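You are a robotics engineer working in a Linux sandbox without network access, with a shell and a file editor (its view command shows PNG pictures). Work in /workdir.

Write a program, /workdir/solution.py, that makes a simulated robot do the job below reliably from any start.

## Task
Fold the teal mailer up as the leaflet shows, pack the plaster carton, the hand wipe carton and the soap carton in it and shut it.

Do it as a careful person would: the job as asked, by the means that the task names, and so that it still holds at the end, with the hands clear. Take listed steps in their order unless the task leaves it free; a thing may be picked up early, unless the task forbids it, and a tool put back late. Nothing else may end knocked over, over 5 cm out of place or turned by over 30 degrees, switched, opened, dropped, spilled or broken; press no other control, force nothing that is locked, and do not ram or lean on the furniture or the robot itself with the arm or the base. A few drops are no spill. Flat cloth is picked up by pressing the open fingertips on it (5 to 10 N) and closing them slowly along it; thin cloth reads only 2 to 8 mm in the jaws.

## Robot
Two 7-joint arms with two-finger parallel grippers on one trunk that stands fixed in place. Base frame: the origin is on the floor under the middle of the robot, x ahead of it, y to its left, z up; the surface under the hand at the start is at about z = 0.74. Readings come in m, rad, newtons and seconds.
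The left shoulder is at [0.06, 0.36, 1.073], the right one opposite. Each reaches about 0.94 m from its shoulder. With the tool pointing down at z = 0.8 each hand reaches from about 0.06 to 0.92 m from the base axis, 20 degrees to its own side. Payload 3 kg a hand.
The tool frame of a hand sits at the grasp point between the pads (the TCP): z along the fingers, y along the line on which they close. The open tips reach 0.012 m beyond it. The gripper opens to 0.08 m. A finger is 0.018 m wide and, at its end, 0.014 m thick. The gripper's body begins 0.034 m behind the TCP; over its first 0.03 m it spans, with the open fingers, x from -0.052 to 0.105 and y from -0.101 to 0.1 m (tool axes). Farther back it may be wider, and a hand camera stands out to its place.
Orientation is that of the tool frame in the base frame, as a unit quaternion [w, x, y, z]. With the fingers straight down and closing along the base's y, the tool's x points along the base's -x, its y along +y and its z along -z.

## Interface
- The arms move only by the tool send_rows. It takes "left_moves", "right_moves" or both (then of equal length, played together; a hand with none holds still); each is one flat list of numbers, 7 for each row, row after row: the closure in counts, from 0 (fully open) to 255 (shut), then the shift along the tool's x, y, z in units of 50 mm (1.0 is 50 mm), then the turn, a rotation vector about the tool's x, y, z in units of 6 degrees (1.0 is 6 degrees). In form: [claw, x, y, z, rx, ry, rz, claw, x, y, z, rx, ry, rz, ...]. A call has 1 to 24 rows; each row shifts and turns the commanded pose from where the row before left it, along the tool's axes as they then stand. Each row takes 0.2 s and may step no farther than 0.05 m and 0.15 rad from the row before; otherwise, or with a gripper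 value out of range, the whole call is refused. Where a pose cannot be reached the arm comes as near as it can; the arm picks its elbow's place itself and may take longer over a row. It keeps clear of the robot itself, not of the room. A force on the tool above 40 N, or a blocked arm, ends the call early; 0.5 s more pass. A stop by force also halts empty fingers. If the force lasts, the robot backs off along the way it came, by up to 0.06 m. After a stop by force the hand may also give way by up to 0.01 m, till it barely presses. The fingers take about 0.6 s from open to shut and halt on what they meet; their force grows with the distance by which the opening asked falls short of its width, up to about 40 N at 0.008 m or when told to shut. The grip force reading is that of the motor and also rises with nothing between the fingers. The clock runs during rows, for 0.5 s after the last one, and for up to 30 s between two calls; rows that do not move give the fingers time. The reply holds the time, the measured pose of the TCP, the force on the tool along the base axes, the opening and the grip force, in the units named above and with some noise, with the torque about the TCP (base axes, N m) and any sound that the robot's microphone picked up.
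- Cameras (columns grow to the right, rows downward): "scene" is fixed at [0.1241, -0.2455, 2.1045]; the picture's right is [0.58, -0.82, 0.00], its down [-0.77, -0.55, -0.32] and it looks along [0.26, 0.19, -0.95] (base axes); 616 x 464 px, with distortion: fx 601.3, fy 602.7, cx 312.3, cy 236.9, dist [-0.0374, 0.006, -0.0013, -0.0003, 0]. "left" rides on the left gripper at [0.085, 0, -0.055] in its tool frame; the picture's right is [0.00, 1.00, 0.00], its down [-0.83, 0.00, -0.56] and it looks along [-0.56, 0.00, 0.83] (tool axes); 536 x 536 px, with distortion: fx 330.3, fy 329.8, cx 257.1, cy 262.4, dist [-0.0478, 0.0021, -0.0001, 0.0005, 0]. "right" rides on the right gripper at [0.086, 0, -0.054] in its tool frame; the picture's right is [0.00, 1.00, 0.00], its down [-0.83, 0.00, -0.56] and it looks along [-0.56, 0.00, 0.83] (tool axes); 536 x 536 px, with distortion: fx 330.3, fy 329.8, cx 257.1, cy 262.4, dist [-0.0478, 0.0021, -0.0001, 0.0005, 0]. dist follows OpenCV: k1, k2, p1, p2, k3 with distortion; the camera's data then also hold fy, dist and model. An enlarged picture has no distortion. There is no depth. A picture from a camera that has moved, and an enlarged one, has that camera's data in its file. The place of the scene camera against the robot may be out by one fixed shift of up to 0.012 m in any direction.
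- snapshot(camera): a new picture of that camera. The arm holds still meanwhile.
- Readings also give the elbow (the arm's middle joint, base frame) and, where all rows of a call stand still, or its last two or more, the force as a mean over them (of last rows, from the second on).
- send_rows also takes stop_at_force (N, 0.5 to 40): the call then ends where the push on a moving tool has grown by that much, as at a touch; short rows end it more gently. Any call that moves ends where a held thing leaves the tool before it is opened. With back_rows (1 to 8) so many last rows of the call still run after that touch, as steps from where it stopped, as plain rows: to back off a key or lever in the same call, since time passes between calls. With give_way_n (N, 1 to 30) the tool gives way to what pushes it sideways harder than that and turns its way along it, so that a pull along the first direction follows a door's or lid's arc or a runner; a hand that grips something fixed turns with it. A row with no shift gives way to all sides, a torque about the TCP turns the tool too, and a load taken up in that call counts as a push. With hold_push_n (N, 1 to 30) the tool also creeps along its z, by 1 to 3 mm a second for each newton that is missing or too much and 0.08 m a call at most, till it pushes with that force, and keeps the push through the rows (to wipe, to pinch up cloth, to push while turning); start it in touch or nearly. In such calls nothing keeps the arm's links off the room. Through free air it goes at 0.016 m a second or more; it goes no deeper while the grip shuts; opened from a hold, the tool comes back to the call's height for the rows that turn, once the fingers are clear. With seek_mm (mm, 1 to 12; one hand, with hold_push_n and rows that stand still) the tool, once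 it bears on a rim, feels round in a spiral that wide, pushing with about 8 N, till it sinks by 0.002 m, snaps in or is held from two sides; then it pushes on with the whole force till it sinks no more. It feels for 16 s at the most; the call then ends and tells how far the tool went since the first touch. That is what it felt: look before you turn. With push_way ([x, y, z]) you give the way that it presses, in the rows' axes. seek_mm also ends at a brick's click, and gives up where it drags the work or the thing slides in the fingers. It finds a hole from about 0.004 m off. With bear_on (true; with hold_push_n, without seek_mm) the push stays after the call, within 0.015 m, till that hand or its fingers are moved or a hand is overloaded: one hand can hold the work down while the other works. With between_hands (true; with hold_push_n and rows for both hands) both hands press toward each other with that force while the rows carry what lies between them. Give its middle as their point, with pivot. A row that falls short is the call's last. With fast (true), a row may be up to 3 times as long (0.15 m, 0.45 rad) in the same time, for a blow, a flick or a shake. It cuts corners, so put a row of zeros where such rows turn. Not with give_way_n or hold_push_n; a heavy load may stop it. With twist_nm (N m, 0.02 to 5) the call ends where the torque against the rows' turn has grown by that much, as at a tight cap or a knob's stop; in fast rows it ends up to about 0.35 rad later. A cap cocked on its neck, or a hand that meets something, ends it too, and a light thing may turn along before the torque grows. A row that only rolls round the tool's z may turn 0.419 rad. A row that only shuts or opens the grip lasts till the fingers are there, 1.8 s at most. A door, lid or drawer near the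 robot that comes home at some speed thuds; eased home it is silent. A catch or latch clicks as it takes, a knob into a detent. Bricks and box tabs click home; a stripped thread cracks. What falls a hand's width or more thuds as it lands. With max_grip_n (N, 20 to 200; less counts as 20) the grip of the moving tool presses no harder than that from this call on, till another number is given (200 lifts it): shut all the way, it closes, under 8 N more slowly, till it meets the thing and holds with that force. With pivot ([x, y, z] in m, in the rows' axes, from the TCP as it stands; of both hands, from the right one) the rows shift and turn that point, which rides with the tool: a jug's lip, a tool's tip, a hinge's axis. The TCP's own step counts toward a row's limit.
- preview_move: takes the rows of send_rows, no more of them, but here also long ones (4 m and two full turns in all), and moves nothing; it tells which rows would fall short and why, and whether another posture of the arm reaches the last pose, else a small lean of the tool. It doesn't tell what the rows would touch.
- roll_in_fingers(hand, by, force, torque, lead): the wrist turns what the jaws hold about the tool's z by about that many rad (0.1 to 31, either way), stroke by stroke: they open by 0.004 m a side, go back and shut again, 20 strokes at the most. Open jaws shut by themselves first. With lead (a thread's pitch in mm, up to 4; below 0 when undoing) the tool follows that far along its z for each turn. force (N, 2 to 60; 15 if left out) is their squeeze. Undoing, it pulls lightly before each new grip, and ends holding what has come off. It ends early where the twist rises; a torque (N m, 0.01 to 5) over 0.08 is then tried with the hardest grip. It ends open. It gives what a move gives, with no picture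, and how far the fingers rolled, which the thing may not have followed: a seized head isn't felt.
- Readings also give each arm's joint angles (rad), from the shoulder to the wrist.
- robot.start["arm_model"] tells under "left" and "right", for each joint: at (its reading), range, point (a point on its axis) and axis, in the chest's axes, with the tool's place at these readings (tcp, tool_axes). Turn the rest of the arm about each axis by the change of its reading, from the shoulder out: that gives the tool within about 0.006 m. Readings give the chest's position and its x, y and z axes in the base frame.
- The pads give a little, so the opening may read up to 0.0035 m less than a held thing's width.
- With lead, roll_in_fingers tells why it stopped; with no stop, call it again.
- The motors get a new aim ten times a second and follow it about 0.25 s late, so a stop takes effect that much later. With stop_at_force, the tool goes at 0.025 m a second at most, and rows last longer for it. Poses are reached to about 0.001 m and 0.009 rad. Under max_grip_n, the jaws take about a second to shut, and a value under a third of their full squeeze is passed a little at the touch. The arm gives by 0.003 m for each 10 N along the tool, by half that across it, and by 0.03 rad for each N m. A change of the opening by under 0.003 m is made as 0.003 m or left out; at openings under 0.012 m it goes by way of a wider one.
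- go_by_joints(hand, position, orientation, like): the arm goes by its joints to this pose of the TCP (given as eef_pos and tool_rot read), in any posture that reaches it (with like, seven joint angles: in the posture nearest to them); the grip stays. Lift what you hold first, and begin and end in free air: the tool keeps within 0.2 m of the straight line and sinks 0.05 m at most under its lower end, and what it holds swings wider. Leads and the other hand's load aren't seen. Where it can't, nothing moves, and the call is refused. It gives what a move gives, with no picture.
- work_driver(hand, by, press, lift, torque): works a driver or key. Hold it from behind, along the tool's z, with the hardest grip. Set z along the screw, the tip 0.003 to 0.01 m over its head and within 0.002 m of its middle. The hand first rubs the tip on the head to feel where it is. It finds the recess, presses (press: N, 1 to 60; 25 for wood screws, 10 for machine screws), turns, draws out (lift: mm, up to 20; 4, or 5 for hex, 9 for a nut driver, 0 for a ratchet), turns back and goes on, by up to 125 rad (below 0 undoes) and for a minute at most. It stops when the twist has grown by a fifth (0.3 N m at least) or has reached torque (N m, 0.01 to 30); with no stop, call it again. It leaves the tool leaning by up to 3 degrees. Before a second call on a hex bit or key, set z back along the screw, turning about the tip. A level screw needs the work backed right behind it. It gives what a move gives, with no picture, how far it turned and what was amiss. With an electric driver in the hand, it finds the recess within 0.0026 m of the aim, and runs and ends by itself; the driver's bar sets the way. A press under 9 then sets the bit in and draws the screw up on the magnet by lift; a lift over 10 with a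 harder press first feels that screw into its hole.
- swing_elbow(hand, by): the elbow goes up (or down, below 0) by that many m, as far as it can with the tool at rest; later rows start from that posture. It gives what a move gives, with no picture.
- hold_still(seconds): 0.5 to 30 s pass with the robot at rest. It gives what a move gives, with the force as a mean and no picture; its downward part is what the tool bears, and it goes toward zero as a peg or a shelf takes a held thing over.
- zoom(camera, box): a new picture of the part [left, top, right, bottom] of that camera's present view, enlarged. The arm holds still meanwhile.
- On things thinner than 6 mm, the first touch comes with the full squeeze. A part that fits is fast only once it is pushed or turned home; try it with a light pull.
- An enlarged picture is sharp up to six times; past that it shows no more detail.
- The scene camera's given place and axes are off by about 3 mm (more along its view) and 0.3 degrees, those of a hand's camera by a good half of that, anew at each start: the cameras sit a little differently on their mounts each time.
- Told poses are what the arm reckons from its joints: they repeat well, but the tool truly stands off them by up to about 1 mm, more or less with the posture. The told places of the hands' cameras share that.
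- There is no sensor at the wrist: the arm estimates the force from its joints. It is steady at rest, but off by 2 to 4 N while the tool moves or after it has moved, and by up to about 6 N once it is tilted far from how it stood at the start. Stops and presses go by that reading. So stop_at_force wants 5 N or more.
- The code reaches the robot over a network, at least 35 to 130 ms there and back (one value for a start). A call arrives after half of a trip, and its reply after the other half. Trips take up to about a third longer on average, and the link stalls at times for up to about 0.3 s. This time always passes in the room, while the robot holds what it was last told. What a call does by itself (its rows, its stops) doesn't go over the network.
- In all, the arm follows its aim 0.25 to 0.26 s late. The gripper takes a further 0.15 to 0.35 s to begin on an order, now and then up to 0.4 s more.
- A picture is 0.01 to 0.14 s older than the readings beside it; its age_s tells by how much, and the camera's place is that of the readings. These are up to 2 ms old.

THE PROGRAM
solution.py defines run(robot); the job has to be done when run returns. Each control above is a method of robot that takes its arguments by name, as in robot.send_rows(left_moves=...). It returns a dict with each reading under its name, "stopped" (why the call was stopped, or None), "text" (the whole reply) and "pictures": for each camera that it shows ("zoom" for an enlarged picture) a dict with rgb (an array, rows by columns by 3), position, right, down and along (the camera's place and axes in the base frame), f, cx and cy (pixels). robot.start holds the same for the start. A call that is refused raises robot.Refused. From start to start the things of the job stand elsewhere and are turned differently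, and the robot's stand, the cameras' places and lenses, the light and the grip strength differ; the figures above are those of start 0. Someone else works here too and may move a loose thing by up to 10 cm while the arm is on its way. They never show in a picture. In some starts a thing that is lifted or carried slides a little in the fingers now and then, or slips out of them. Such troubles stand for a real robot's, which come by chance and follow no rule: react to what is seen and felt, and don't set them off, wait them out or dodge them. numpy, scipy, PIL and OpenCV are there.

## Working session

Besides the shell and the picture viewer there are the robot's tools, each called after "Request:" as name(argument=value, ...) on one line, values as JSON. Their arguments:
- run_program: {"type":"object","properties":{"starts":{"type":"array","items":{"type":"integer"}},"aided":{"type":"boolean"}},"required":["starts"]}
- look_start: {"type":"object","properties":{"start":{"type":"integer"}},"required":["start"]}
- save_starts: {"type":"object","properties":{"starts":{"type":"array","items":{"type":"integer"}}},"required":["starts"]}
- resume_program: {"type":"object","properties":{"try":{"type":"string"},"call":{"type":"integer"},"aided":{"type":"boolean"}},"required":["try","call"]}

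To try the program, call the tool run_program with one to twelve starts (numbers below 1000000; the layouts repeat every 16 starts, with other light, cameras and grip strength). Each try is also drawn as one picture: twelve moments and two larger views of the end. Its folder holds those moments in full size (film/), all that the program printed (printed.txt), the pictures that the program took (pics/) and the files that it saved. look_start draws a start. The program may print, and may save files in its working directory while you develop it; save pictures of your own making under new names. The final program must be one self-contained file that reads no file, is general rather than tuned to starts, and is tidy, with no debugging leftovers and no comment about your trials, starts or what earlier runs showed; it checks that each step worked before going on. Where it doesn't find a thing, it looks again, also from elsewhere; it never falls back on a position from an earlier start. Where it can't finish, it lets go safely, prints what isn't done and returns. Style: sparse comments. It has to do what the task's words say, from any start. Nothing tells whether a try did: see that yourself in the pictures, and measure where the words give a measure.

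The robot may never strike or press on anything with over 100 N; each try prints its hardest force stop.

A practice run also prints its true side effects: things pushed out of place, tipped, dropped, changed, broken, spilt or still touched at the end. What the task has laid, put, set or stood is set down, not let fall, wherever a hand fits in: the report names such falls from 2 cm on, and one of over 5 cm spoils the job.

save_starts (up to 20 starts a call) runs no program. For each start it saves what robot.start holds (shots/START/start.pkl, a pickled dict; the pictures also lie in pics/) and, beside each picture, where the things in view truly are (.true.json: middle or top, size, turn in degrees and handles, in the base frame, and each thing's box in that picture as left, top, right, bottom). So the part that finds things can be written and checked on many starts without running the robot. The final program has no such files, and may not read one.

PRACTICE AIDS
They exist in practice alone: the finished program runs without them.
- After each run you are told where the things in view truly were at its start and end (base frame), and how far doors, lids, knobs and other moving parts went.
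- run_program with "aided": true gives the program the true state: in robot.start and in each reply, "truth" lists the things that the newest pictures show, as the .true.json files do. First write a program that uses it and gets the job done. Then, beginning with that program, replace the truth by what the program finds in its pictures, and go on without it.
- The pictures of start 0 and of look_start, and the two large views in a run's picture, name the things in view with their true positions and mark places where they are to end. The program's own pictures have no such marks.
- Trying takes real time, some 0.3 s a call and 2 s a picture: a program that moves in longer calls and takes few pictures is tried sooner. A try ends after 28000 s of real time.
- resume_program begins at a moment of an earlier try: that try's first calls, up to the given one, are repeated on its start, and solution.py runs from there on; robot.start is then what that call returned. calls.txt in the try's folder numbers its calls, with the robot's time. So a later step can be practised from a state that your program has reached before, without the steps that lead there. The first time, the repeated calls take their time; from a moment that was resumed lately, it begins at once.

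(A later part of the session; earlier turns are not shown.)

Request:
run_program(starts=[0,5,11], aided=true)

```text
start 0: the program ran to its end; ended at 935 s after 443 calls; force stops 3, the hardest at 49 N; side effects: none; picture: runs/079_start0/film.png
truly, at the start (base frame, m): teal mailer middle [0.519, -0.082, 0.741], turned 75.0 degrees; plaster carton middle [0.383, -0.421, 0.748], turned 111.0 degrees; teal mailer inside top [0.515, -0.081, 0.743], turned 75.0 degrees; hand wipe carton middle [0.496, -0.496, 0.748], turned 161.0 degrees; soap carton middle [0.415, 0.149, 0.748], turned 72.0 degrees; teal mailer left inner wall middle [0.467, -0.269, 0.741], turned to 0.0 degrees (shut 90.0, open 0.0); teal mailer left wall top middle [0.476, -0.238, 0.741], turned to 0.0 degrees (shut 90.0, open 0.0); teal mailer right lid wing middle [0.379, 0.072, 0.741], turned to 0.0 degrees (shut 90.0, open 0.0); teal mailer right back ear middle [0.469, 0.06, 0.741], turned to 0.0 degrees (shut 90.0, open 0.0); teal mailer left outer wall middle [0.484, -0.207, 0.741], turned to -0.0 degrees (shut 90.0, open 0.0); teal mailer lid middle [0.351, -0.035, 0.741], turned to -0.0 degrees (shut 90.0, open 0.0); teal mailer back wall middle [0.434, -0.058, 0.741], turned to -0.0 degrees (shut 90.0, open 0.0); teal mailer left front ear middle [0.57, -0.224, 0.741], turned to -0.0 degrees (shut 90.0, open 0.0); teal mailer left back ear middle [0.403, -0.178, 0.741], turned to 0.0 degrees (shut 90.0, open 0.0); teal mailer right outer wall middle [0.554, 0.043, 0.741], turned to -0.0 degrees (shut 90.0, open 0.0); teal mailer tuck flap middle [0.271, -0.013, 0.741], turned to -0.0 degrees (shut 90.0, open 0.0)
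truly, at the end (base frame, m): teal mailer middle [0.509, -0.034, 0.741], turned -19.0 degrees; teal mailer left wall top middle [0.417, -0.002, 0.799], turned to 91.5 degrees (shut 90.0, open 0.0); teal mailer lid middle [0.509, -0.033, 0.798], turned to 90.7 degrees (shut 90.0, open 0.0); teal mailer front wall middle [0.489, -0.09, 0.77], turned to 89.3 degrees (shut 90.0, open 0.0); teal mailer tuck flap middle [0.49, -0.087, 0.77], turned to 88.9 degrees (shut 90.0, open 0.0); teal mailer back wall middle [0.528, 0.021, 0.771], turned to 91.0 degrees (shut 90.0, open 0.0); teal mailer right wall top middle [0.601, -0.066, 0.8], turned to 87.4 degrees (shut 90.0, open 0.0); teal mailer left back ear middle [0.427, 0.029, 0.769], turned to 89.5 degrees (shut 90.0, open 0.0); teal mailer left lid wing middle [0.425, -0.005, 0.776], turned to 92.0 degrees (shut 90.0, open 0.0); teal mailer left inner wall middle [0.42, -0.003, 0.771], turned to 87.8 degrees (shut 90.0, open 0.0); teal mailer left outer wall middle [0.414, -0.001, 0.771], turned to 89.5 degrees (shut 90.0, open 0.0); teal mailer right lid wing middle [0.593, -0.063, 0.776], turned to 90.1 degrees (shut 90.0, open 0.0); teal mailer right inner wall middle [0.598, -0.065, 0.771], turned to 91.9 degrees (shut 90.0, open 0.0); teal mailer right outer wall middle [0.604, -0.067, 0.771], turned to 89.5 degrees (shut 90.0, open 0.0); folded staff t-shirt middle [0.538, 0.438, 0.769], turned -89.0 degrees; folded staff t-shirt middle [0.546, 0.441, 0.749], turned -91.0 degrees
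truly, parts that move: teal mailer left inner wall turns from 90 (shut) to 0 (open) degrees: 0 at the start, 0 to 106.7 on the way, 87.8 at the end; teal mailer left wall top turns from 90 (shut) to 0 (open) degrees: 0 at the start, -0.1 to 99.1 on the way, 91.5 at the end; teal mailer right lid wing turns from 90 (shut) to 0 (open) degrees: 0 at the start, 0 to 157.8 on the way, 90.1 at the end; teal mailer right back ear turns from 90 (shut) to 0 (open) degrees: 0 at the start, -0.6 to 149.6 on the way, 89.5 at the end; teal mailer left outer wall turns from 90 (shut) to 0 (open) degrees: -0 at the start, -0 to 90.4 on the way, 89.5 at the end; teal mailer lid turns from 90 (shut) to 0 (open) degrees: -0 at the start, -48 to 90.7 on the way, 90.7 at the end; teal mailer back wall turns from 90 (shut) to 0 (open) degrees: -0 at the start, -0.3 to 134.4 on the way, 91 at the end; teal mailer left front ear turns from 90 (shut) to 0 (open) degrees: -0 at the start, -12.2 to 151.2 on the way, 89.5 at the end
locking the left side wall: stopped in row 5 (left hand): the force on the tool passed its limit at 49 N (the readings are from after the stop); the commanded pose is now the measured one
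done

start 5: the program ran to its end; ended at 798 s after 408 calls; force stops 4, the hardest at 40 N; side effects: none; picture: runs/079_start5/film.png
truly, at the start (base frame, m): teal mailer middle [0.537, 0.024, 0.741], turned -98.0 degrees; plaster carton middle [0.382, -0.226, 0.748], turned -114.0 degrees; teal mailer inside top [0.541, 0.023, 0.743], turned -98.0 degrees; hand wipe carton middle [0.523, -0.311, 0.748], turned -146.0 degrees; soap carton middle [0.386, 0.25, 0.748], turned -46.0 degrees; teal mailer left front ear middle [0.469, 0.159, 0.741], turned to -0.0 degrees (shut 90.0, open 0.0); teal mailer left wall top middle [0.56, 0.185, 0.741], turned to 0.0 degrees (shut 90.0, open 0.0); teal mailer left inner wall middle [0.564, 0.216, 0.741], turned to 0.0 degrees (shut 90.0, open 0.0); teal mailer left outer wall middle [0.555, 0.153, 0.741], turned to -0.0 degrees (shut 90.0, open 0.0); teal mailer right inner wall middle [0.509, -0.168, 0.741], turned to 0.0 degrees (shut 90.0, open 0.0); teal mailer right wall top middle [0.514, -0.137, 0.741], turned to 0.0 degrees (shut 90.0, open 0.0); teal mailer right back ear middle [0.605, -0.111, 0.741], turned to 0.0 degrees (shut 90.0, open 0.0); teal mailer front wall middle [0.45, 0.036, 0.741], turned to 0.0 degrees (shut 90.0, open 0.0); teal mailer left back ear middle [0.64, 0.134, 0.741], turned to 0.0 degrees (shut 90.0, open 0.0); teal mailer right outer wall middle [0.518, -0.105, 0.741], turned to -0.0 degrees (shut 90.0, open 0.0); teal mailer right lid wing middle [0.695, -0.111, 0.741], turned to 0.0 degrees (shut 90.0, open 0.0)
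truly, at the end (base frame, m): teal mailer left wall top middle [0.424, 0.003, 0.8], turned to 88.9 degrees (shut 90.0, open 0.0); teal mailer lid middle [0.516, -0.03, 0.798], turned to 90.7 degrees (shut 90.0, open 0.0); teal mailer front wall middle [0.495, -0.086, 0.77], turned to 89.2 degrees (shut 90.0, open 0.0); teal mailer tuck flap middle [0.496, -0.084, 0.77], turned to 88.8 degrees (shut 90.0, open 0.0); teal mailer back wall middle [0.536, 0.024, 0.771], turned to 91.2 degrees (shut 90.0, open 0.0); teal mailer left back ear middle [0.435, 0.034, 0.769], turned to 89.5 degrees (shut 90.0, open 0.0); teal mailer right wall top middle [0.607, -0.065, 0.8], turned to 86.4 degrees (shut 90.0, open 0.0); teal mailer left lid wing middle [0.432, 0.0, 0.776], turned to 90.1 degrees (shut 90.0, open 0.0); teal mailer left inner wall middle [0.427, 0.002, 0.771], turned to 90.4 degrees (shut 90.0, open 0.0); teal mailer left outer wall middle [0.421, 0.005, 0.771], turned to 89.5 degrees (shut 90.0, open 0.0); teal mailer right lid wing middle [0.598, -0.062, 0.776], turned to 92.2 degrees (shut 90.0, open 0.0); teal mailer right inner wall middle [0.603, -0.064, 0.771], turned to 92.9 degrees (shut 90.0, open 0.0); teal mailer right outer wall middle [0.61, -0.066, 0.771], turned to 89.5 degrees (shut 90.0, open 0.0)
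truly, parts that move: teal mailer left front ear turns from 90 (shut) to 0 (open) degrees: -0 at the start, -19.2 to 149.9 on the way, 89.5 at the end; teal mailer left wall top turns from 90 (shut) to 0 (open) degrees: 0 at the start, -0.1 to 99.2 on the way, 88.9 at the end; teal mailer left inner wall turns from 90 (shut) to 0 (open) degrees: 0 at the start, -0.1 to 110.6 on the way, 90.4 at the end; teal mailer left outer wall turns from 90 (shut) to 0 (open) degrees: -0 at the start, -0 to 90.4 on the way, 89.5 at the end; teal mailer right inner wall turns from 90 (shut) to 0 (open) degrees: 0 at the start, 0 to 112.2 on the way, 92.9 at the end; teal mailer right wall top turns from 90 (shut) to 0 (open) degrees: 0 at the start, -0.2 to 88.5 on the way, 86.4 at the end; teal mailer right back ear turns from 90 (shut) to 0 (open) degrees: 0 at the start, 0 to 148 on the way, 89.5 at the end; teal mailer front wall turns from 90 (shut) to 0 (open) degrees: 0 at the start, -0.1 to 143.2 on the way, 89.2 at the end
laying the blank ready: stopped in row 4 (right hand): the force on the tool passed its limit at 40 N (the readings are from after the stop); the commanded pose is now the measured one
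done

start 11: the program ran to its end; ended at 813 s after 406 calls; force stops 4, the hardest at 61 N; side effects: none; picture: runs/079_start11/film.png
truly, at the start (base frame, m): teal mailer middle [0.522, 0.083, 0.741], turned -87.0 degrees; plaster carton middle [0.392, -0.173, 0.748], turned -124.0 degrees; teal mailer inside top [0.526, 0.083, 0.743], turned -87.0 degrees; hand wipe carton middle [0.565, -0.211, 0.748], turned 16.0 degrees; soap carton middle [0.399, 0.323, 0.748], turned 144.0 degrees; teal mailer left inner wall middle [0.511, 0.277, 0.741], turned to 0.0 degrees (shut 90.0, open 0.0); teal mailer left wall top middle [0.512, 0.245, 0.741], turned to 0.0 degrees (shut 90.0, open 0.0); teal mailer left outer wall middle [0.514, 0.213, 0.741], turned to -0.0 degrees (shut 90.0, open 0.0); teal mailer right inner wall middle [0.533, -0.111, 0.741], turned to 0.0 degrees (shut 90.0, open 0.0); teal mailer left front ear middle [0.428, 0.201, 0.741], turned to -0.0 degrees (shut 90.0, open 0.0); teal mailer right wall top middle [0.531, -0.079, 0.741], turned to 0.0 degrees (shut 90.0, open 0.0); teal mailer right outer wall middle [0.529, -0.047, 0.741], turned to -0.0 degrees (shut 90.0, open 0.0); teal mailer right back ear middle [0.615, -0.036, 0.741], turned to 0.0 degrees (shut 90.0, open 0.0); teal mailer left back ear middle [0.601, 0.211, 0.741], turned to 0.0 degrees (shut 90.0, open 0.0); teal mailer right front ear middle [0.442, -0.045, 0.741], turned to -0.0 degrees (shut 90.0, open 0.0); teal mailer right lid wing middle [0.703, -0.018, 0.741], turned to 0.0 degrees (shut 90.0, open 0.0)
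truly, at the end (base frame, m): teal mailer middle [0.511, -0.034, 0.741], turned -20.0 degrees; teal mailer left wall top middle [0.419, -0.001, 0.8], turned to 88.5 degrees (shut 90.0, open 0.0); teal mailer lid middle [0.511, -0.034, 0.798], turned to 90.7 degrees (shut 90.0, open 0.0); teal mailer front wall middle [0.491, -0.09, 0.77], turned to 89.3 degrees (shut 90.0, open 0.0); teal mailer tuck flap middle [0.492, -0.087, 0.77], turned to 88.9 degrees (shut 90.0, open 0.0); teal mailer back wall middle [0.53, 0.02, 0.771], turned to 91.1 degrees (shut 90.0, open 0.0); teal mailer right wall top middle [0.603, -0.068, 0.8], turned to 86.8 degrees (shut 90.0, open 0.0); teal mailer left back ear middle [0.43, 0.029, 0.769], turned to 89.5 degrees (shut 90.0, open 0.0); teal mailer left lid wing middle [0.427, -0.004, 0.776], turned to 91.3 degrees (shut 90.0, open 0.0); teal mailer left inner wall middle [0.422, -0.003, 0.771], turned to 90.8 degrees (shut 90.0, open 0.0); teal mailer left outer wall middle [0.416, 0.0, 0.771], turned to 89.5 degrees (shut 90.0, open 0.0); teal mailer right lid wing middle [0.594, -0.065, 0.776], turned to 91.8 degrees (shut 90.0, open 0.0); teal mailer right inner wall middle [0.599, -0.066, 0.771], turned to 92.5 degrees (shut 90.0, open 0.0); teal mailer right outer wall middle [0.606, -0.069, 0.771], turned to 89.5 degrees (shut 90.0, open 0.0)
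truly, parts that move: teal mailer left inner wall turns from 90 (shut) to 0 (open) degrees: 0 at the start, 0 to 107.5 on the way, 90.8 at the end; teal mailer left wall top turns from 90 (shut) to 0 (open) degrees: 0 at the start, -0.1 to 99.1 on the way, 88.5 at the end; teal mailer left outer wall turns from 90 (shut) to 0 (open) degrees: -0 at the start, -0 to 90.4 on the way, 89.5 at the end; teal mailer right inner wall turns from 90 (shut) to 0 (open) degrees: 0 at the start, 0 to 111.3 on the way, 92.5 at the end; teal mailer left front ear turns from 90 (shut) to 0 (open) degrees: -0 at the start, -20.4 to 150.7 on the way, 89.5 at the end; teal mailer right wall top turns from 90 (shut) to 0 (open) degrees: 0 at the start, 0 to 88.6 on the way, 86.8 at the end; teal mailer right outer wall turns from 90 (shut) to 0 (open) degrees: -0 at the start, -0 to 90.5 on the way, 89.5 at the end; teal mailer right back ear turns from 90 (shut) to 0 (open) degrees: 0 at the start, 0 to 146.4 on the way, 89.5 at the end
done
```

```bash
cd /workdir/runs
cat > ../dev/st.sh <<'E'
#!/bin/bash
# st.sh RUNPREFIX: stops, shortfalls, remarks and vision errors
cd /workdir/runs
for d in $1*; do echo "== $d: $(tail -1 $d/printed.txt | cut -c1-100) looks $(wc -l < $d/looks.txt)"; grep "STOP\| | " $d/moves.txt | grep -v "| heard: click" | sed 's/the force on the tool passed its limit//; s/(the reading.*//; s/approached as far as the arm can//' | cut -c1-${W:-210}; grep -E "LOST|ERR.* [A-Za-z]+[+-][0-9]" $d/looks.txt | cut -c1-160; done
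E
chmod +x ../dev/st.sh; ../dev/st.sh 079
```

```text
== 079_start0: done looks 25
38 t72 drag_blank:968 l[116 -80  14] e117.0 F[3 0 3] o0 r[-245   21   14] e143.0 F[-1  1  0] o0  M[-65 -25] -41 t0 STOP stopped in row 14 (left hand):  at 40 N 
233 t517 lock_side:1199 r[98 -4 28] e9.0 F[-1  0  0] o26 ri=168 M[0 2] 0 t0 STOP stopped in row 1 (right hand):  at 40 N 
286 t623 lock_side:1192 l[-85  -4  73] e36.8 F[-3  0  4] o46 r[ 51 -58  40] e1.6 F[0 1 2] o3 li=102 M[0 1] -0 t0 STOP stopped in row 5 (left hand):  at 49 N 
413 t872 carry:1115 l[-34 -71  42] e2.1 F[-1  0  2] o3 B=89 M[-81 -30] 69 t1 | the left wrist leant on something, up to 5 N
look@141 t295 (529 -112 -89.9) B=70 T=26 ri=-2 q0.93 4s ERR [ 0.3 -0.2] -0.1 T-5
== 079_start11: done looks 22
44 t64 elbows_out:226 l[-178   82   64] e1.3 F[ 1 -1  0] o0 r[178 -80  63] e1.2 F[0 0 0] o0  M[1 0] 0 t0 | right hand out of reach, : row 1
47 t72 drag_blank:968 l[ -15 -168   15] e24.9 F[ 2 -1  0] o0 r[272  75  16] e35.5 F[ 0 -2 11] o0  M[136 -47] 66 t0 STOP stopped in row 21 (left hand):  at 61 N 
49 t75 drag_blank:968 l[ -13 -168   14] e23.8 F[1 0 0] o0 r[266  79  13] e31.3 F[0 1 0] o0  M[133 -45] 66 t0 STOP stopped in row 4 (right hand):  at 40 N 
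150 t297 fold_ears:1128 l[-49 -59  41] e1.7 F[ 0  0 -2] o3 r[182  98  33] e122.4 F[1 2 1] o8 B=66 M[1 0] 0 t0 STOP stopped in row 8 (right hand):  at 40 N 
227 t474 lock_side:1199 r[98 -3 29] e9.7 F[1 2 2] o26 ri=175 M[0 1] 0 t0 STOP stopped in row 1 (right hand):  at 40 N 
376 t752 carry:1115 l[ 79 -68  43] e3.1 F[-2  2  0] o3 B=89 M[ 32 -25] 69 t1 | the left wrist leant on something, up to 5 N
look@179 t364 (527 -1 -90.4) lfe=86 lbe=85 q0.94 6s ERR [-0.2 -0.4] -0.1 ro+6
== 079_start5: done looks 24
58 t83 elbows_out:226 l[-177   81   64] e0.3 F[1 0 1] o0 r[178 -81  63] e0.4 F[ 3 -2  0] o0  M[1 0] 0 t0 | right hand out of reach, : row 1
61 t89 drag_blank:968 l[-108  -88   13] e131.0 F[-5  1  1] o0 r[272 -72  14] e220.4 F[11 -2  1] o10  M[ 73 -68] 30 t0 STOP stopped in row 14 (right hand):  at 40 N (the readin
63 t92 drag_blank:968 l[-108  -89   13] e130.5 F[-3  0  0] o0 r[267 -67  13] e214.2 F[ 6 -2  4] o0  M[ 73 -66] 30 t0 STOP stopped in row 4 (right hand):  at 40 N 
65 t94 drag_blank:968 l[-103  -98   13] e121.2 F[-3 -1  1] o0 r[271 -56  13] e204.2 F[7 0 1] o0  M[ 77 -66] 34 t0 STOP stopped in row 3 (right hand):  at 40 N 
67 t97 drag_blank:968 l[ -95 -113   13] e107.0 F[-3 -1  0] o0 r[272 -35  13] e185.1 F[6 0 0] o0  M[ 81 -66] 39 t0 STOP stopped in row 4 (right hand):  at 40 N 
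378 t739 carry:1115 l[ 51 -72  42] e1.3 F[0 5 1] o2 B=89 M[  6 -27] 69 t1 | the left wrist leant on something, up to 5 N
```

View /workdir/runs/079_start11/film.png

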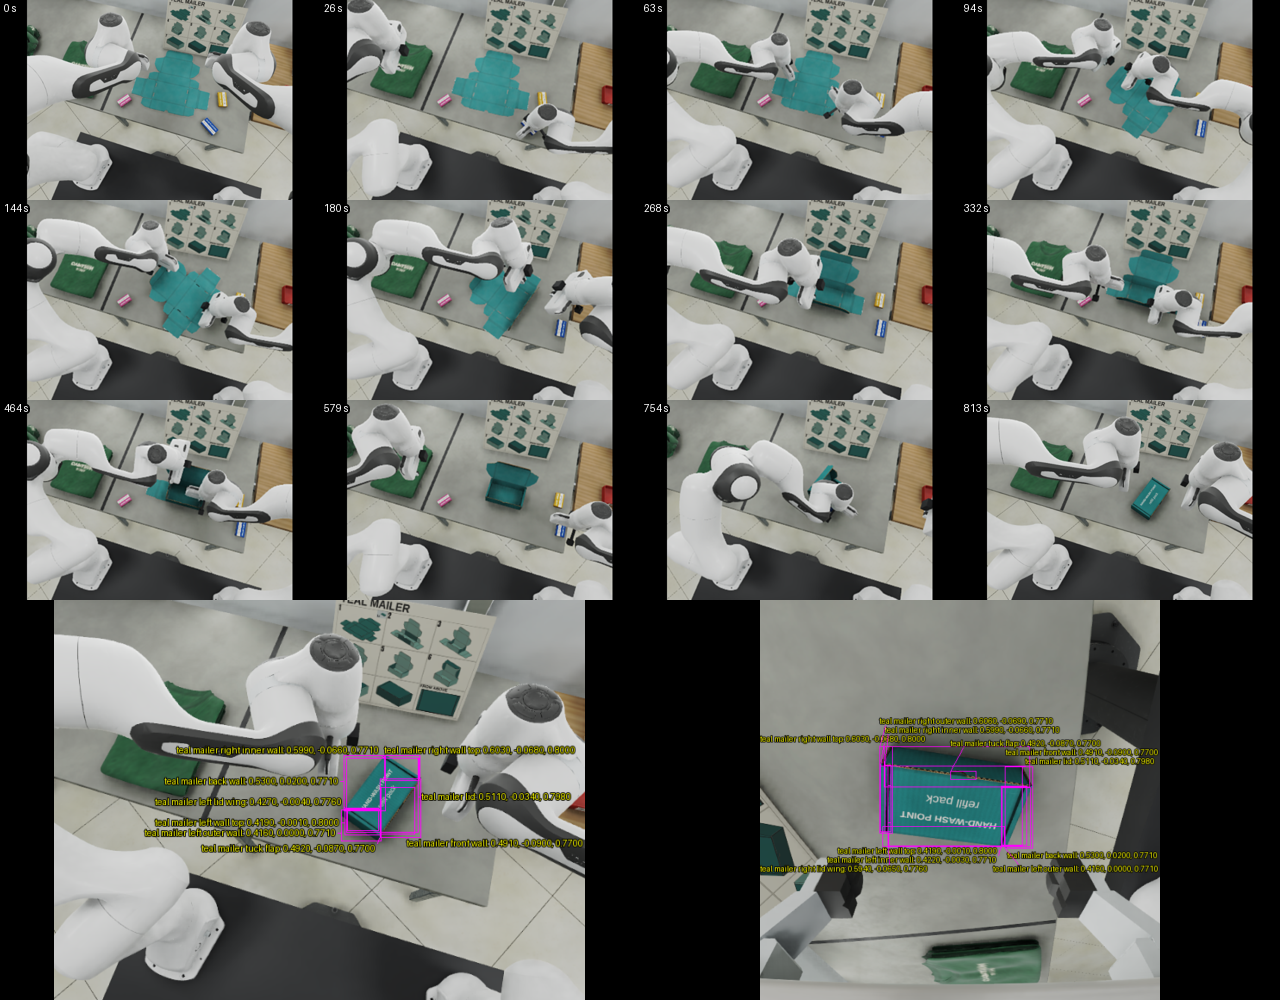

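```bash
cd /workdir/runs; sed -n '1192p;1199p' 079_start0/solution.py; awk '$1>=222 && $1<=246' 079_start0/moves.txt | cut -c1-150; echo; awk '$1>=282 && $1<=310' 079_start0/moves.txt | cut -c1-150;  for s in 0 5 11; do grep -c "lock_side:1199" 079_start$s/moves.txt; done
```

```text
        self.move({hand: astride(wide, 24)}, step=6, retries=0)
            self.move({hand: astride(9, 7)}, jaws=26, step=0.2, max_grip_n=200)
222 t492 lock_side:1204 r[98 -4 32] e2.5 F[0 0 0] o26 ri=168 M[1 0] 1 t0
223 t496 lock_side:1197 r[98 -4 31] e2.0 F[ 0 -1  0] o9 ri=180 M[0 1] 0 t0
224 t498 lock_side:1198 r[98 -4 30] e10.2 F[ 1 -4 21] o9  M[0 1] 0 t0
225 t500 lock_side:1199 r[98 -4 28] e8.7 F[ 1 -3 17] o26 ri=173 M[0 1] 0 t0
226 t501 lock_side:1204 r[98 -5 32] e2.3 F[0 0 0] o26 ri=167 M[1 1] 0 t0
227 t504 lock_side:1197 r[99 -4 31] e1.8 F[ 0 -1  1] o9 ri=180 M[0 1] 1 t0
228 t507 lock_side:1198 r[98 -4 30] e9.9 F[ 3 -5 20] o9  M[0 1] 0 t0
229 t509 lock_side:1199 r[98 -4 28] e8.4 F[ 1 -4 18] o26 ri=169 M[0 1] 0 t0
230 t510 lock_side:1204 r[99 -4 31] e1.7 F[0 0 0] o26  M[1 1] 1 t0
231 t513 lock_side:1197 r[98 -4 32] e2.4 F[0 0 0] o9 ri=180 L=-18 B=87 M[0 1] 0 t0
232 t515 lock_side:1198 r[98 -4 31] e10.4 F[ 1 -3 22] o9  M[0 1] 0 t0
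233 t517 lock_side:1199 r[98 -4 28] e9.0 F[-1  0  0] o26 ri=168 M[0 2] 0 t0 STOP stopped in row 1 (right hand): the force on the tool passed its limit
234 t518 lock_side:1199 l[-49  89 196] e0.8 F[4 0 2] o3 r[97 -4 29] e1.1 F[-2  0  2] o26  M[0 1] 1 t0
235 t520 lock_side:1199 r[97 -3 27] e7.6 F[-2 -2 21] o26  M[-1  2] 1 t0
236 t521 lock_side:1199 r[97 -3 27] e8.3 F[-2 -2 21] o26  M[-1  2] 1 t0
237 t522 lock_side:1204 r[99 -4 29] e0.5 F[-2 -2  1] o26  M[0 1] 1 t0
238 t524 lock_side:1206 r[79 -4 36] e0.6 F[1 0 0] o76 ri=110 ro=68 rfe=86 rbe=87 M[-3  0] 0 t0
239 t525 lock_side:1208 r[ 79  -4 136] e0.7 F[1 0 0] o76 rbe=85 ro=51 M[-3 -2] 0 t0
240 t527 roll_side:1179 l[-50  88 195] e0.7 F[0 1 2] o60 r[ 79  -4 136] e0.6 F[1 0 0] o76 T=45 L=-20 B=80 M[-3 -2] 0 t0
241 t528 roll_side:1180 l[-50  56 252] e0.1 F[-1  2  0] o60 r[ 79  -4 136] e0.7 F[ 0 -1  0] o76 B=74 M[-3 -2] 0 t0
242 t530 views:795 l[-51  57 270] e1.3 F[-2  2  1] o60 r[ 80  -5 269] e2.0 F[ 5 -3 -2] o76  M[-3 -2] 0 t0
243 t532 views:795 l[-180   19  325] e0.7 F[0 1 0] o80 r[ 96  20 325] e0.2 F[ 1  1 -1] o80  M[-3 -2] 0 t0
246 t542 hold_tuck:1156 l[-50 131 247] e0.6 F[-1  0  2] o60 r[154  -4  93] e0.4 F[0 1 0] o0  M[-1  0] 0 t0

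282 t613 hold_front:1106 l[-246   -5  103] e1.4 F[-1  0  3] o0 r[ 50 -58  40] e0.8 F[1 0 6] o3  M[-1  1] -0 t0
283 t618 roll_side:1173 l[-78  -4 108] e0.4 F[-3  1  3] o0 r[ 50 -58  40] e1.0 F[ 1 -1  8] o3 li=49 lo=90 lfe=90 lbe=90 M[0 1] -0 t0
284 t620 roll_side:1175 l[-101   -5  108] e0.8 F[1 1 3] o46 r[ 50 -58  40] e1.0 F[ 2 -1  9] o3 li=69 lo=78 lbe=88 M[0 1] -0 t0
285 t622 roll_side:1176 l[-87  -5  78] e0.6 F[-1  1  3] o46 r[ 50 -58  40] e0.9 F[1 0 9] o3 li=97 lo=80 M[-1  1] -0 t0
286 t623 lock_side:1192 l[-85  -4  73] e36.8 F[-3  0  4] o46 r[ 51 -58  40] e1.6 F[0 1 2] o3 li=102 M[0 1] -0 t0 STOP stopped in row 5 (left hand): th
287 t626 let_go:239 l[-85  -4  74] e0.6 F[-3  0  1] o70 r[ 51 -57  40] e0.6 F[ 1 -1  6] o3 li=93 lo=88 M[-1  1] -0 t0
288 t628 let_go:239 l[-84  -4 182] e1.8 F[-1  1  0] o70 r[ 50 -57  40] e0.7 F[0 0 5] o3 li=89 M[-1  1] 0 t0
289 t629 let_go:239 l[-85  -4 269] e2.2 F[ 0 -1  0] o70 r[ 50 -57  40] e0.7 F[1 0 4] o3 lfe=87 M[-1  1] 0 t0
290 t631 let_go:239 r[ 50 -57  40] e0.7 F[1 0 2] o27  M[-1  1] 0 t0
291 t633 let_go:239 r[ 89 -57 142] e1.3 F[0 0 1] o27  M[-1  1] 0 t0
292 t634 let_go:239 r[ 89 -57 268] e1.6 F[0 0 1] o27 li=52 lbe=85 M[0 1] -0 t0
293 t638 views:795 l[-167   -1  333] e2.0 F[-1  1  0] o80 r[110  -3 334] e1.0 F[ 0 -1  0] o80  M[-1  1] -0 t0
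296 t646 hold_front:1102 l[-155   -4   90] e1.0 F[-2  0  3] o0 r[ 51 -60 111] e1.1 F[0 0 1] o36 lo=48 M[-1 -2] -0 t0
297 t647 hold_front:1104 l[-155   -4   90] e1.3 F[-1  0  3] o0 r[ 49 -58  41] e1.7 F[ 0 -1  2] o36  M[-1 -2] -0 t0
298 t649 hold_front:1105 l[-155   -4   90] e1.4 F[-1  0  3] o0 r[ 49 -58  40] e1.9 F[ 1 -1  1] o3  M[-1  1] 0 t0
299 t650 hold_front:1106 l[-155   -4   90] e1.4 F[-1  0  3] o0 r[ 49 -58  40] e1.2 F[1 0 4] o3  M[-1  1] 0 t0
300 t654 roll_side:1173 l[-96  -4  63] e0.7 F[-3  0  3] o32 r[ 51 -58  40] e1.5 F[2 0 7] o3 li=93 lo=90 lfe=90 lbe=90 M[0 1] 0 t0
301 t655 lock_side:1192 l[-91  -4  36] e0.3 F[1 0 3] o32 r[ 50 -58  40] e1.3 F[-2  2  6] o3 li=152 M[-1  1] 0 t0
302 t656 lock_side:1193 l[-91  -4  30] e0.8 F[ 0 -1  3] o32 r[ 50 -58  40] e1.3 F[0 1 7] o3 li=155 M[-1  1] 0 t0
303 t658 lock_side:1194 l[-98  -3  31] e1.3 F[1 1 5] o9 r[ 50 -57  40] e1.4 F[2 0 7] o3 li=180 M[0 1] 0 t0
304 t660 lock_side:1197 l[-98  -3  31] e2.2 F[1 1 7] o9 r[ 50 -57  40] e1.4 F[2 1 6] o3  M[0 1] 0 t0
305 t662 lock_side:1198 l[-98  -3  30] e10.0 F[-4 -4 26] o9 r[ 50 -57  40] e1.4 F[2 1 6] o3  M[0 1] 0 t0 | heard: click, click
306 t665 lock_side:1199 l[-97  -3  28] e8.6 F[-3 -4 21] o26 r[ 50 -57  40] e1.3 F[1 1 5] o3  M[-1  1] -0 t0
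307 t667 lock_side:1208 l[-99  -4 118] e1.2 F[-1  0  0] o26 r[ 50 -57  40] e1.3 F[2 0 7] o3  M[-1  1] -0 t0
308 t668 leave_front:1110 l[-99  -4 118] e1.3 F[-1  1  0] o26 r[ 50 -57  40] e2.1 F[0 0 0] o36  M[-1  1] -0 t0
309 t669 leave_front:1111 l[-99  -4 118] e1.4 F[-1  0  0] o26 r[ 50 -97 150] e1.3 F[-1  1  0] o36 L=-22 M[-1  1] -0 t0
310 t671 views:795 l[-100   -3  269] e2.3 F[0 1 0] o26 r[ 51 -97 269] e1.2 F[1 0 0] o36  M[-1  1] -0 t0
13
2
11
```

```bash
cd /workdir/runs; for r in 079_start5 079_start11 079_start0 077_start5 077_start9 076_start13 075_start13; do echo $r $(grep "lock_side" $r/moves.txt | awk '{ if ($0 ~ /click/) printf "CLICK(%s) ", $3; else if ($0 ~ /o26/ && $0 ~ /e(7|8|9)\./) printf "." ; else if ($0 ~ /o76/) printf "x" }'); done; grep -n "hold_tuck\|roll_side\|lock_side" 079_start5/moves.txt | head -22 | cut -d: -f2- | cut -c1-150; echo; awk '$1>=246 && $1<=272' 079_start0/moves.txt | cut -c1-150
```

```text
079_start5 CLICK(lock_side:1199) CLICK(lock_side:1198) .
079_start11 .........CLICK(lock_side:1199) CLICK(lock_side:1198) .
079_start0 ..........xxCLICK(lock_side:1199) CLICK(lock_side:1198) .
077_start5 CLICK(lock_side:1176) CLICK(lock_side:1175) .
077_start9 CLICK(lock_side:1176) CLICK(lock_side:1175) .
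076_start13
075_start13
227 t456 hold_tuck:1156 l[-49 190 227] e1.9 F[-2  0  2] o60 r[246  -4 104] e0.5 F[ 2 -1  0] o0  M[1 0] 0 t0
228 t457 hold_tuck:1157 l[-49 176 162] e2.9 F[-2  1  1] o60 r[247  -4 104] e0.6 F[ 3 -1  0] o0  M[1 0] 0 t0
229 t460 hold_tuck:1158 l[-49 176 162] e2.6 F[-2  1  1] o2 r[247  -4 104] e0.6 F[ 3 -1  0] o0  M[1 0] -0 t0
230 t463 hold_tuck:1159 l[-49  89 193] e2.4 F[ 3  2 -1] o2 r[246  -4 104] e0.6 F[ 4 -2  1] o0 T=55 L=-18 B=82 M[  1 -10] 0 t1
231 t468 roll_side:1173 r[ 78  -3 108] e1.1 F[ 5 -2  0] o0 ri=46 ro=91 rbe=92 rfe=93 M[ -2 -11] -0 t1
232 t470 roll_side:1175 r[100  -4 108] e1.2 F[2 2 3] o46 ri=50 rbe=90 rfe=90 M[  0 -10] 0 t0
233 t471 roll_side:1176 r[87 -3 79] e1.6 F[5 1 3] o46 ri=86 M[ 0 -9] 0 t0
234 t473 lock_side:1192 r[85 -4 38] e1.9 F[3 1 3] o46 ri=139 T=53 B=84 M[ 1 -7] 0 t0
235 t474 lock_side:1193 r[85 -4 31] e1.6 F[ 0 -2  0] o46 ri=143 M[ 1 -6] 0 t0
236 t476 lock_side:1194 r[98 -4 31] e1.3 F[ 1 -1  2] o9 ri=180 B=86 M[ 0 -5] -0 t0
237 t477 lock_side:1197 r[97 -4 31] e2.1 F[2 0 4] o9  M[ 0 -5] 0 t0
238 t480 lock_side:1198 r[97 -3 30] e9.8 F[ 4 -6 25] o9  M[ 0 -5] 0 t0
239 t482 lock_side:1199 r[96 -3 27] e7.9 F[ 2 -5 19] o26 F=88 M[ 0 -5] 0 t0 | heard: click, click
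240 t483 lock_side:1208 r[ 98  -5 120] e1.2 F[2 0 1] o26 L=-20 B=88 M[ 1 -1] 1 t0
241 t486 roll_side:1179 l[-48  88 194] e2.6 F[ 2  1 -1] o60 r[ 98  -4 120] e1.1 F[2 0 0] o26 T=48 M[1 0] 1 t0
242 t486 roll_side:1180 l[-49  56 251] e2.4 F[ 2  2 -2] o60 r[ 98  -4 120] e0.9 F[2 0 2] o26  M[1 0] 1 t0
266 t536 roll_side:1173 l[-80  -4 108] e2.0 F[-2  1  2] o0 r[ 49 -58  42] e2.4 F[3 0 3] o2 li=45 lo=90 lfe=90 lbe=90 M[0 1] -0 t0
267 t537 roll_side:1175 l[-101   -4  108] e0.9 F[1 0 2] o46 r[ 50 -58  41] e2.1 F[ 5 -1  2] o2 li=48 M[1 2] -0 t0
268 t539 roll_side:1176 l[-87  -4  78] e0.7 F[-1  0  3] o46 r[ 49 -58  41] e2.1 F[ 4 -1  2] o2 li=86 M[1 2] -0 t0
269 t541 lock_side:1192 l[-87  -4  37] e1.1 F[1 1 2] o47 r[ 49 -58  41] e2.1 F[ 4 -1  2] o2 li=141 M[1 2] -0 t0
270 t542 lock_side:1193 l[-87  -4  31] e0.7 F[1 0 4] o47 r[ 49 -58  41] e2.1 F[ 4 -1  2] o2 li=145 M[1 1] -0 t0
271 t544 lock_side:1194 l[-98  -4  32] e2.3 F[4 1 5] o9 r[ 49 -58  41] e2.4 F[4 0 5] o2 li=180 M[0 1] -0 t0

246 t542 hold_tuck:1156 l[-50 131 247] e0.6 F[-1  0  2] o60 r[154  -4  93] e0.4 F[0 1 0] o0  M[-1  0] 0 t0
247 t544 hold_tuck:1157 l[-50 140 182] e0.7 F[-1  1  2] o60 r[154  -4  93] e0.2 F[1 0 1] o0  M[-1  0] 0 t0
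248 t546 hold_tuck:1158 l[-50 140 181] e0.6 F[-1  0  2] o3 r[154  -4  93] e0.2 F[1 0 1] o0  M[-1 -1] 1 t0
249 t548 hold_tuck:1159 l[-50  89 195] e0.4 F[0 1 0] o3 r[154  -4  93] e0.2 F[1 1 1] o0 T=52 B=86 M[-1 -3] 0 t1
250 t552 roll_side:1173 r[97 -4 63] e1.0 F[3 1 2] o32 ri=107 ro=84 rfe=88 rbe=89 L=-18 M[-3 -2] 0 t0
251 t553 lock_side:1192 r[91 -4 36] e0.3 F[0 1 2] o32 ri=155 ro=88 F=84 M[-1 -1] 0 t0
252 t554 lock_side:1193 r[91 -4 30] e0.3 F[1 0 1] o32 ri=158 M[-1 -1] 0 t0
253 t556 lock_side:1194 r[98 -4 30] e0.6 F[-2  1  1] o9 ro=90 ri=180 T=50 M[0 0] 0 t0
254 t558 lock_side:1197 r[98 -4 30] e1.0 F[-2  0  2] o9  M[ 0 -1] 0 t0
255 t560 lock_side:1198 r[98 -4 29] e8.7 F[ 2 -3 25] o9  M[ 0 -1] 1 t0
256 t563 lock_side:1199 r[97 -3 26] e7.4 F[-1 -3 20] o26 F=88 M[0 0] 0 t0 | heard: click, click
257 t565 lock_side:1208 r[ 99  -4 120] e0.3 F[ 1 -1  0] o26 B=88 M[-1  3] 0 t0
258 t567 roll_side:1179 l[-50  89 195] e0.4 F[0 1 0] o60 r[ 99  -4 120] e0.3 F[ 1 -1  0] o26 T=44 L=-20 M[-1  3] 0 t0
259 t568 roll_side:1180 l[-49  55 252] e0.9 F[1 1 0] o60 r[ 99  -3 119] e0.6 F[2 0 0] o26  M[-1  3] 0 t0
260 t570 views:795 l[-50  56 270] e0.2 F[0 0 0] o60 r[ 99  -3 270] e0.6 F[ 1 -1  0] o26  M[-1  3] 0 t0
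261 t573 views:795 l[-180   -4  334] e1.2 F[0 1 1] o80 r[ 96  -2 334] e1.0 F[0 0 0] o80  M[-1  3] 0 t0
264 t580 hold_front:1102 l[-265  -31  117] e1.2 F[-2  0  4] o0 r[ 50 -59 111] e1.0 F[0 0 0] o36  M[-1  0] 0 t0
265 t582 hold_front:1104 l[-265  -31  117] e1.1 F[-2  0  4] o0 r[ 50 -59  41] e0.7 F[0 0 1] o36  M[-1  0] 0 t0
266 t583 hold_front:1105 l[-265  -31  117] e1.1 F[-2  0  4] o0 r[ 50 -59  41] e0.8 F[0 1 1] o3  M[0 0] -0 t0
267 t584 hold_front:1106 l[-265  -31  117] e1.2 F[-2  0  4] o0 r[ 50 -58  41] e1.3 F[1 1 7] o3 F=90 M[-1  0] -0 t0
268 t586 raise_side:1140 l[-264  -30   27] e1.2 F[-1  0  3] o0 r[ 51 -58  83] e0.9 F[0 0 0] o3  M[0 0] -0 t1
269 t588 raise_side:1141 l[-229  -30   24] e1.4 F[-2 -1  1] o0 r[ 51 -58  83] e0.8 F[1 0 0] o3  M[0 0] 0 t1
270 t590 raise_side:1142 l[-229  -30   24] e1.2 F[-2 -1  1] o0 r[ 50 -59  41] e1.4 F[-1  0  5] o3 li=9 lo=10 M[-1  0] 0 t0
271 t594 raise_side:1143 l[-120  -30  103] e0.7 F[-4  0  2] o0 r[ 50 -58  41] e1.5 F[ 0 -1  6] o3 li=12 lfe=89 lo=84 lbe=89 M[0 0] -0 t0
272 t596 raise_side:1144 l[-245  -31   81] e1.5 F[0 0 1] o0 r[ 50 -58  41] e1.5 F[ 1 -1  6] o3 li=3 lo=39 lfe=87 M[-1  0] 0 t0
```

```bash
cd /workdir/runs; awk '$1>=188 && $1<=206' 079_start0/moves.txt | cut -c1-150; echo; awk '$1>=197 && $1<=216' 079_start11/moves.txt | cut -c1-150; echo ...;  awk '$1>=235 && $1<=242' 079_start11/moves.txt | cut -c1-150; grep -h "look@19[0-9]\|look@22[0-9]" 079_start*/looks.txt
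```

```text
188 t416 leave_front:1111 l[ -49 -100  152] e1.3 F[-1  1  0] o36 r[246 -32  85] e2.4 F[1 1 0] o0  M[-1 -1] 0 t0
189 t417 views:795 l[ -48 -100  270] e2.0 F[0 0 1] o36 r[246 -33 272] e2.1 F[0 1 0] o0  M[-1 -1] 0 t0
190 t419 views:795 l[-149   17  327] e2.4 F[ 1 -1  1] o80 r[126  19 327] e2.1 F[1 1 0] o80  M[-1 -1] 0 t0
193 t429 hold_tuck:1156 l[-49 193 229] e1.6 F[-1  0  3] o60 r[248  -4 104] e1.9 F[1 0 0] o0  M[0 0] -0 t0
194 t430 hold_tuck:1157 l[-49 176 166] e0.9 F[-1  0  3] o60 r[248  -4 105] e1.9 F[1 0 0] o0  M[0 0] -0 t0
195 t432 hold_tuck:1158 l[-48 175 166] e2.0 F[-2  0  2] o3 r[248  -4 105] e2.0 F[1 0 0] o0  M[0 0] 0 t0
196 t435 hold_tuck:1159 l[-49  89 196] e1.4 F[-1  1 -1] o3 r[248  -4 105] e2.0 F[1 0 1] o0 T=54 L=-19 B=83 M[-2 -8] 0 t1
197 t440 roll_side:1173 r[ 79  -4 110] e2.6 F[4 1 0] o0 ri=43 ro=91 rbe=92 rfe=91 M[-4 -7] -1 t1
198 t442 roll_side:1175 r[101  -5 110] e2.5 F[0 0 3] o46 ri=46 rbe=90 M[-2 -6] -0 t0
199 t444 roll_side:1176 r[87 -4 79] e1.9 F[0 0 3] o46 ri=85 M[-2 -6] -0 t1
200 t446 lock_side:1192 r[86 -4 38] e1.8 F[ 0 -1  2] o46 ri=141 T=52 L=-17 M[-2 -4] -0 t0
201 t447 lock_side:1193 r[86 -4 33] e2.6 F[0 0 2] o46 ri=144 rfe=90 M[-2 -4] -0 t0
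202 t449 lock_side:1194 r[98 -4 32] e2.0 F[-2  0  0] o9 ri=180 B=86 M[ 0 -4] -0 t1
203 t451 lock_side:1197 r[98 -4 32] e2.6 F[-2  0  2] o9  M[ 0 -5] 0 t1
204 t453 lock_side:1198 r[98 -4 30] e9.9 F[ 1 -4 21] o9  M[ 0 -4] 0 t0
205 t455 lock_side:1199 r[98 -3 28] e8.9 F[ 2 -3 21] o26 ri=173 M[-1 -3] 0 t0
206 t457 lock_side:1204 r[99 -4 31] e1.3 F[0 0 1] o26 ro=89 ri=170 M[ 0 -2] 0 t0

197 t408 hold_tuck:1158 l[-49 175 165] e0.9 F[-2 -1 -3] o3 r[247  -5 104] e1.4 F[0 1 0] o0  M[0 0] -0 t0
198 t411 hold_tuck:1159 l[-50  88 195] e0.6 F[0 0 0] o3 r[247  -5 104] e1.4 F[0 1 0] o0 T=55 L=-19 B=82 M[-1 -9] 0 t1
199 t417 roll_side:1173 r[ 78  -3 109] e1.8 F[2 3 2] o0 ri=45 ro=90 rbe=91 rfe=91 M[-4 -8] -0 t1
200 t418 roll_side:1175 r[100  -3 108] e1.3 F[-2  2  3] o46 ri=48 T=53 M[-2 -8] -0 t1
201 t420 roll_side:1176 r[87 -4 79] e1.2 F[1 4 4] o46 ri=86 M[-1 -8] -0 t1
202 t422 lock_side:1192 r[86 -4 38] e1.7 F[0 1 2] o46 ri=140 B=84 M[-1 -5] 0 t0
203 t423 lock_side:1193 r[86 -3 32] e2.1 F[-1  1  2] o46 ri=144 M[ 0 -5] 0 t0
204 t425 lock_side:1194 r[98 -3 32] e2.0 F[-2  1  0] o9 ri=180 B=86 M[ 0 -4] -0 t1
205 t426 lock_side:1197 r[98 -4 31] e1.9 F[-3  2  3] o9  M[ 1 -4] 0 t1
206 t429 lock_side:1198 r[98 -3 30] e9.3 F[ 1 -1 22] o9  M[ 0 -3] 0 t0
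207 t432 lock_side:1199 r[97 -3 29] e9.5 F[ 1 -1 23] o26 ri=177 M[ 0 -3] 0 t0
208 t433 lock_side:1204 r[99 -4 30] e0.7 F[-1  1 -1] o26  M[ 0 -2] 0 t0
209 t436 lock_side:1197 r[98 -4 31] e1.7 F[-1  2  0] o9 ri=180 T=52 M[ 1 -2] 0 t0
210 t438 lock_side:1198 r[98 -3 30] e9.5 F[ 1  0 21] o9  M[ 0 -1] 0 t0
211 t440 lock_side:1199 r[97 -3 29] e9.6 F[-1  0 18] o26 ri=176 L=-17 M[ 0 -1] 0 t0
212 t441 lock_side:1204 r[98 -4 30] e1.0 F[0 2 1] o26  M[ 0 -1] 0 t0
213 t444 lock_side:1197 r[98 -4 30] e1.4 F[0 1 0] o9 ri=180 M[ 1 -1] 0 t0
214 t446 lock_side:1198 r[98 -4 30] e9.5 F[ 2 -1 20] o9  M[ 0 -1] 0 t0
215 t449 lock_side:1199 r[97 -3 29] e9.5 F[ 3 -2 25] o26 ri=174 rfe=89 M[ 0 -1] 0 t0
216 t450 lock_side:1204 r[99 -4 30] e0.7 F[0 1 1] o26  M[ 0 -1] 0 t0
...
235 t491 lock_side:1197 r[98 -5 29] e0.9 F[-1  1  0] o9 ri=180 M[1 1] 1 t0
236 t493 lock_side:1198 r[98 -4 29] e8.4 F[ 3 -4 21] o9  M[0 0] 1 t0
237 t495 lock_side:1199 r[96 -4 27] e7.8 F[-2 -1 20] o26 L=-19 F=88 M[0 1] 0 t0 | heard: click, click
238 t496 lock_side:1208 r[ 98  -5 119] e1.1 F[-1  1 -2] o26 B=88 M[0 2] 0 t0
239 t498 roll_side:1179 l[-50  89 195] e0.5 F[-1  0 -1] o60 r[ 98  -5 119] e1.2 F[-1  2 -2] o26 T=47 M[0 1] 0 t0
240 t499 roll_side:1180 l[-50  56 252] e0.9 F[-1 -1 -1] o60 r[ 98  -5 119] e1.2 F[ 1  1 -2] o26  M[0 1] 0 t0
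241 t501 views:795 l[-50  56 269] e1.0 F[-1  0 -2] o60 r[ 99  -5 269] e1.0 F[-1  2 -1] o26  M[0 1] 0 t0
242 t504 views:795 l[-179   -5  335] e0.9 F[ 0  0 -1] o80 r[ 96  -4 335] e1.4 F[ 1  1 -1] o80  M[0 1] 0 t0
look@192 t419 (526 -112 -90.1) ro=38 ri=2 q0.94 6s ERR [0.2 0. ] -0.1 
look@194 t395 (527 -1 -90.4) ro=39 ri=3 q0.94 6s ERR [-0.2  0.1] -0.4 
look@193 t369 (530 -28 -89.7) rfe=87 rbe=85 li=5 q0.94 6s ERR [-1. -0.] -0.1 
look@226 t446 (530 -28 -89.7) ro=39 ri=4 q0.94 6s ERR [-1.  0.] 0.3 
```

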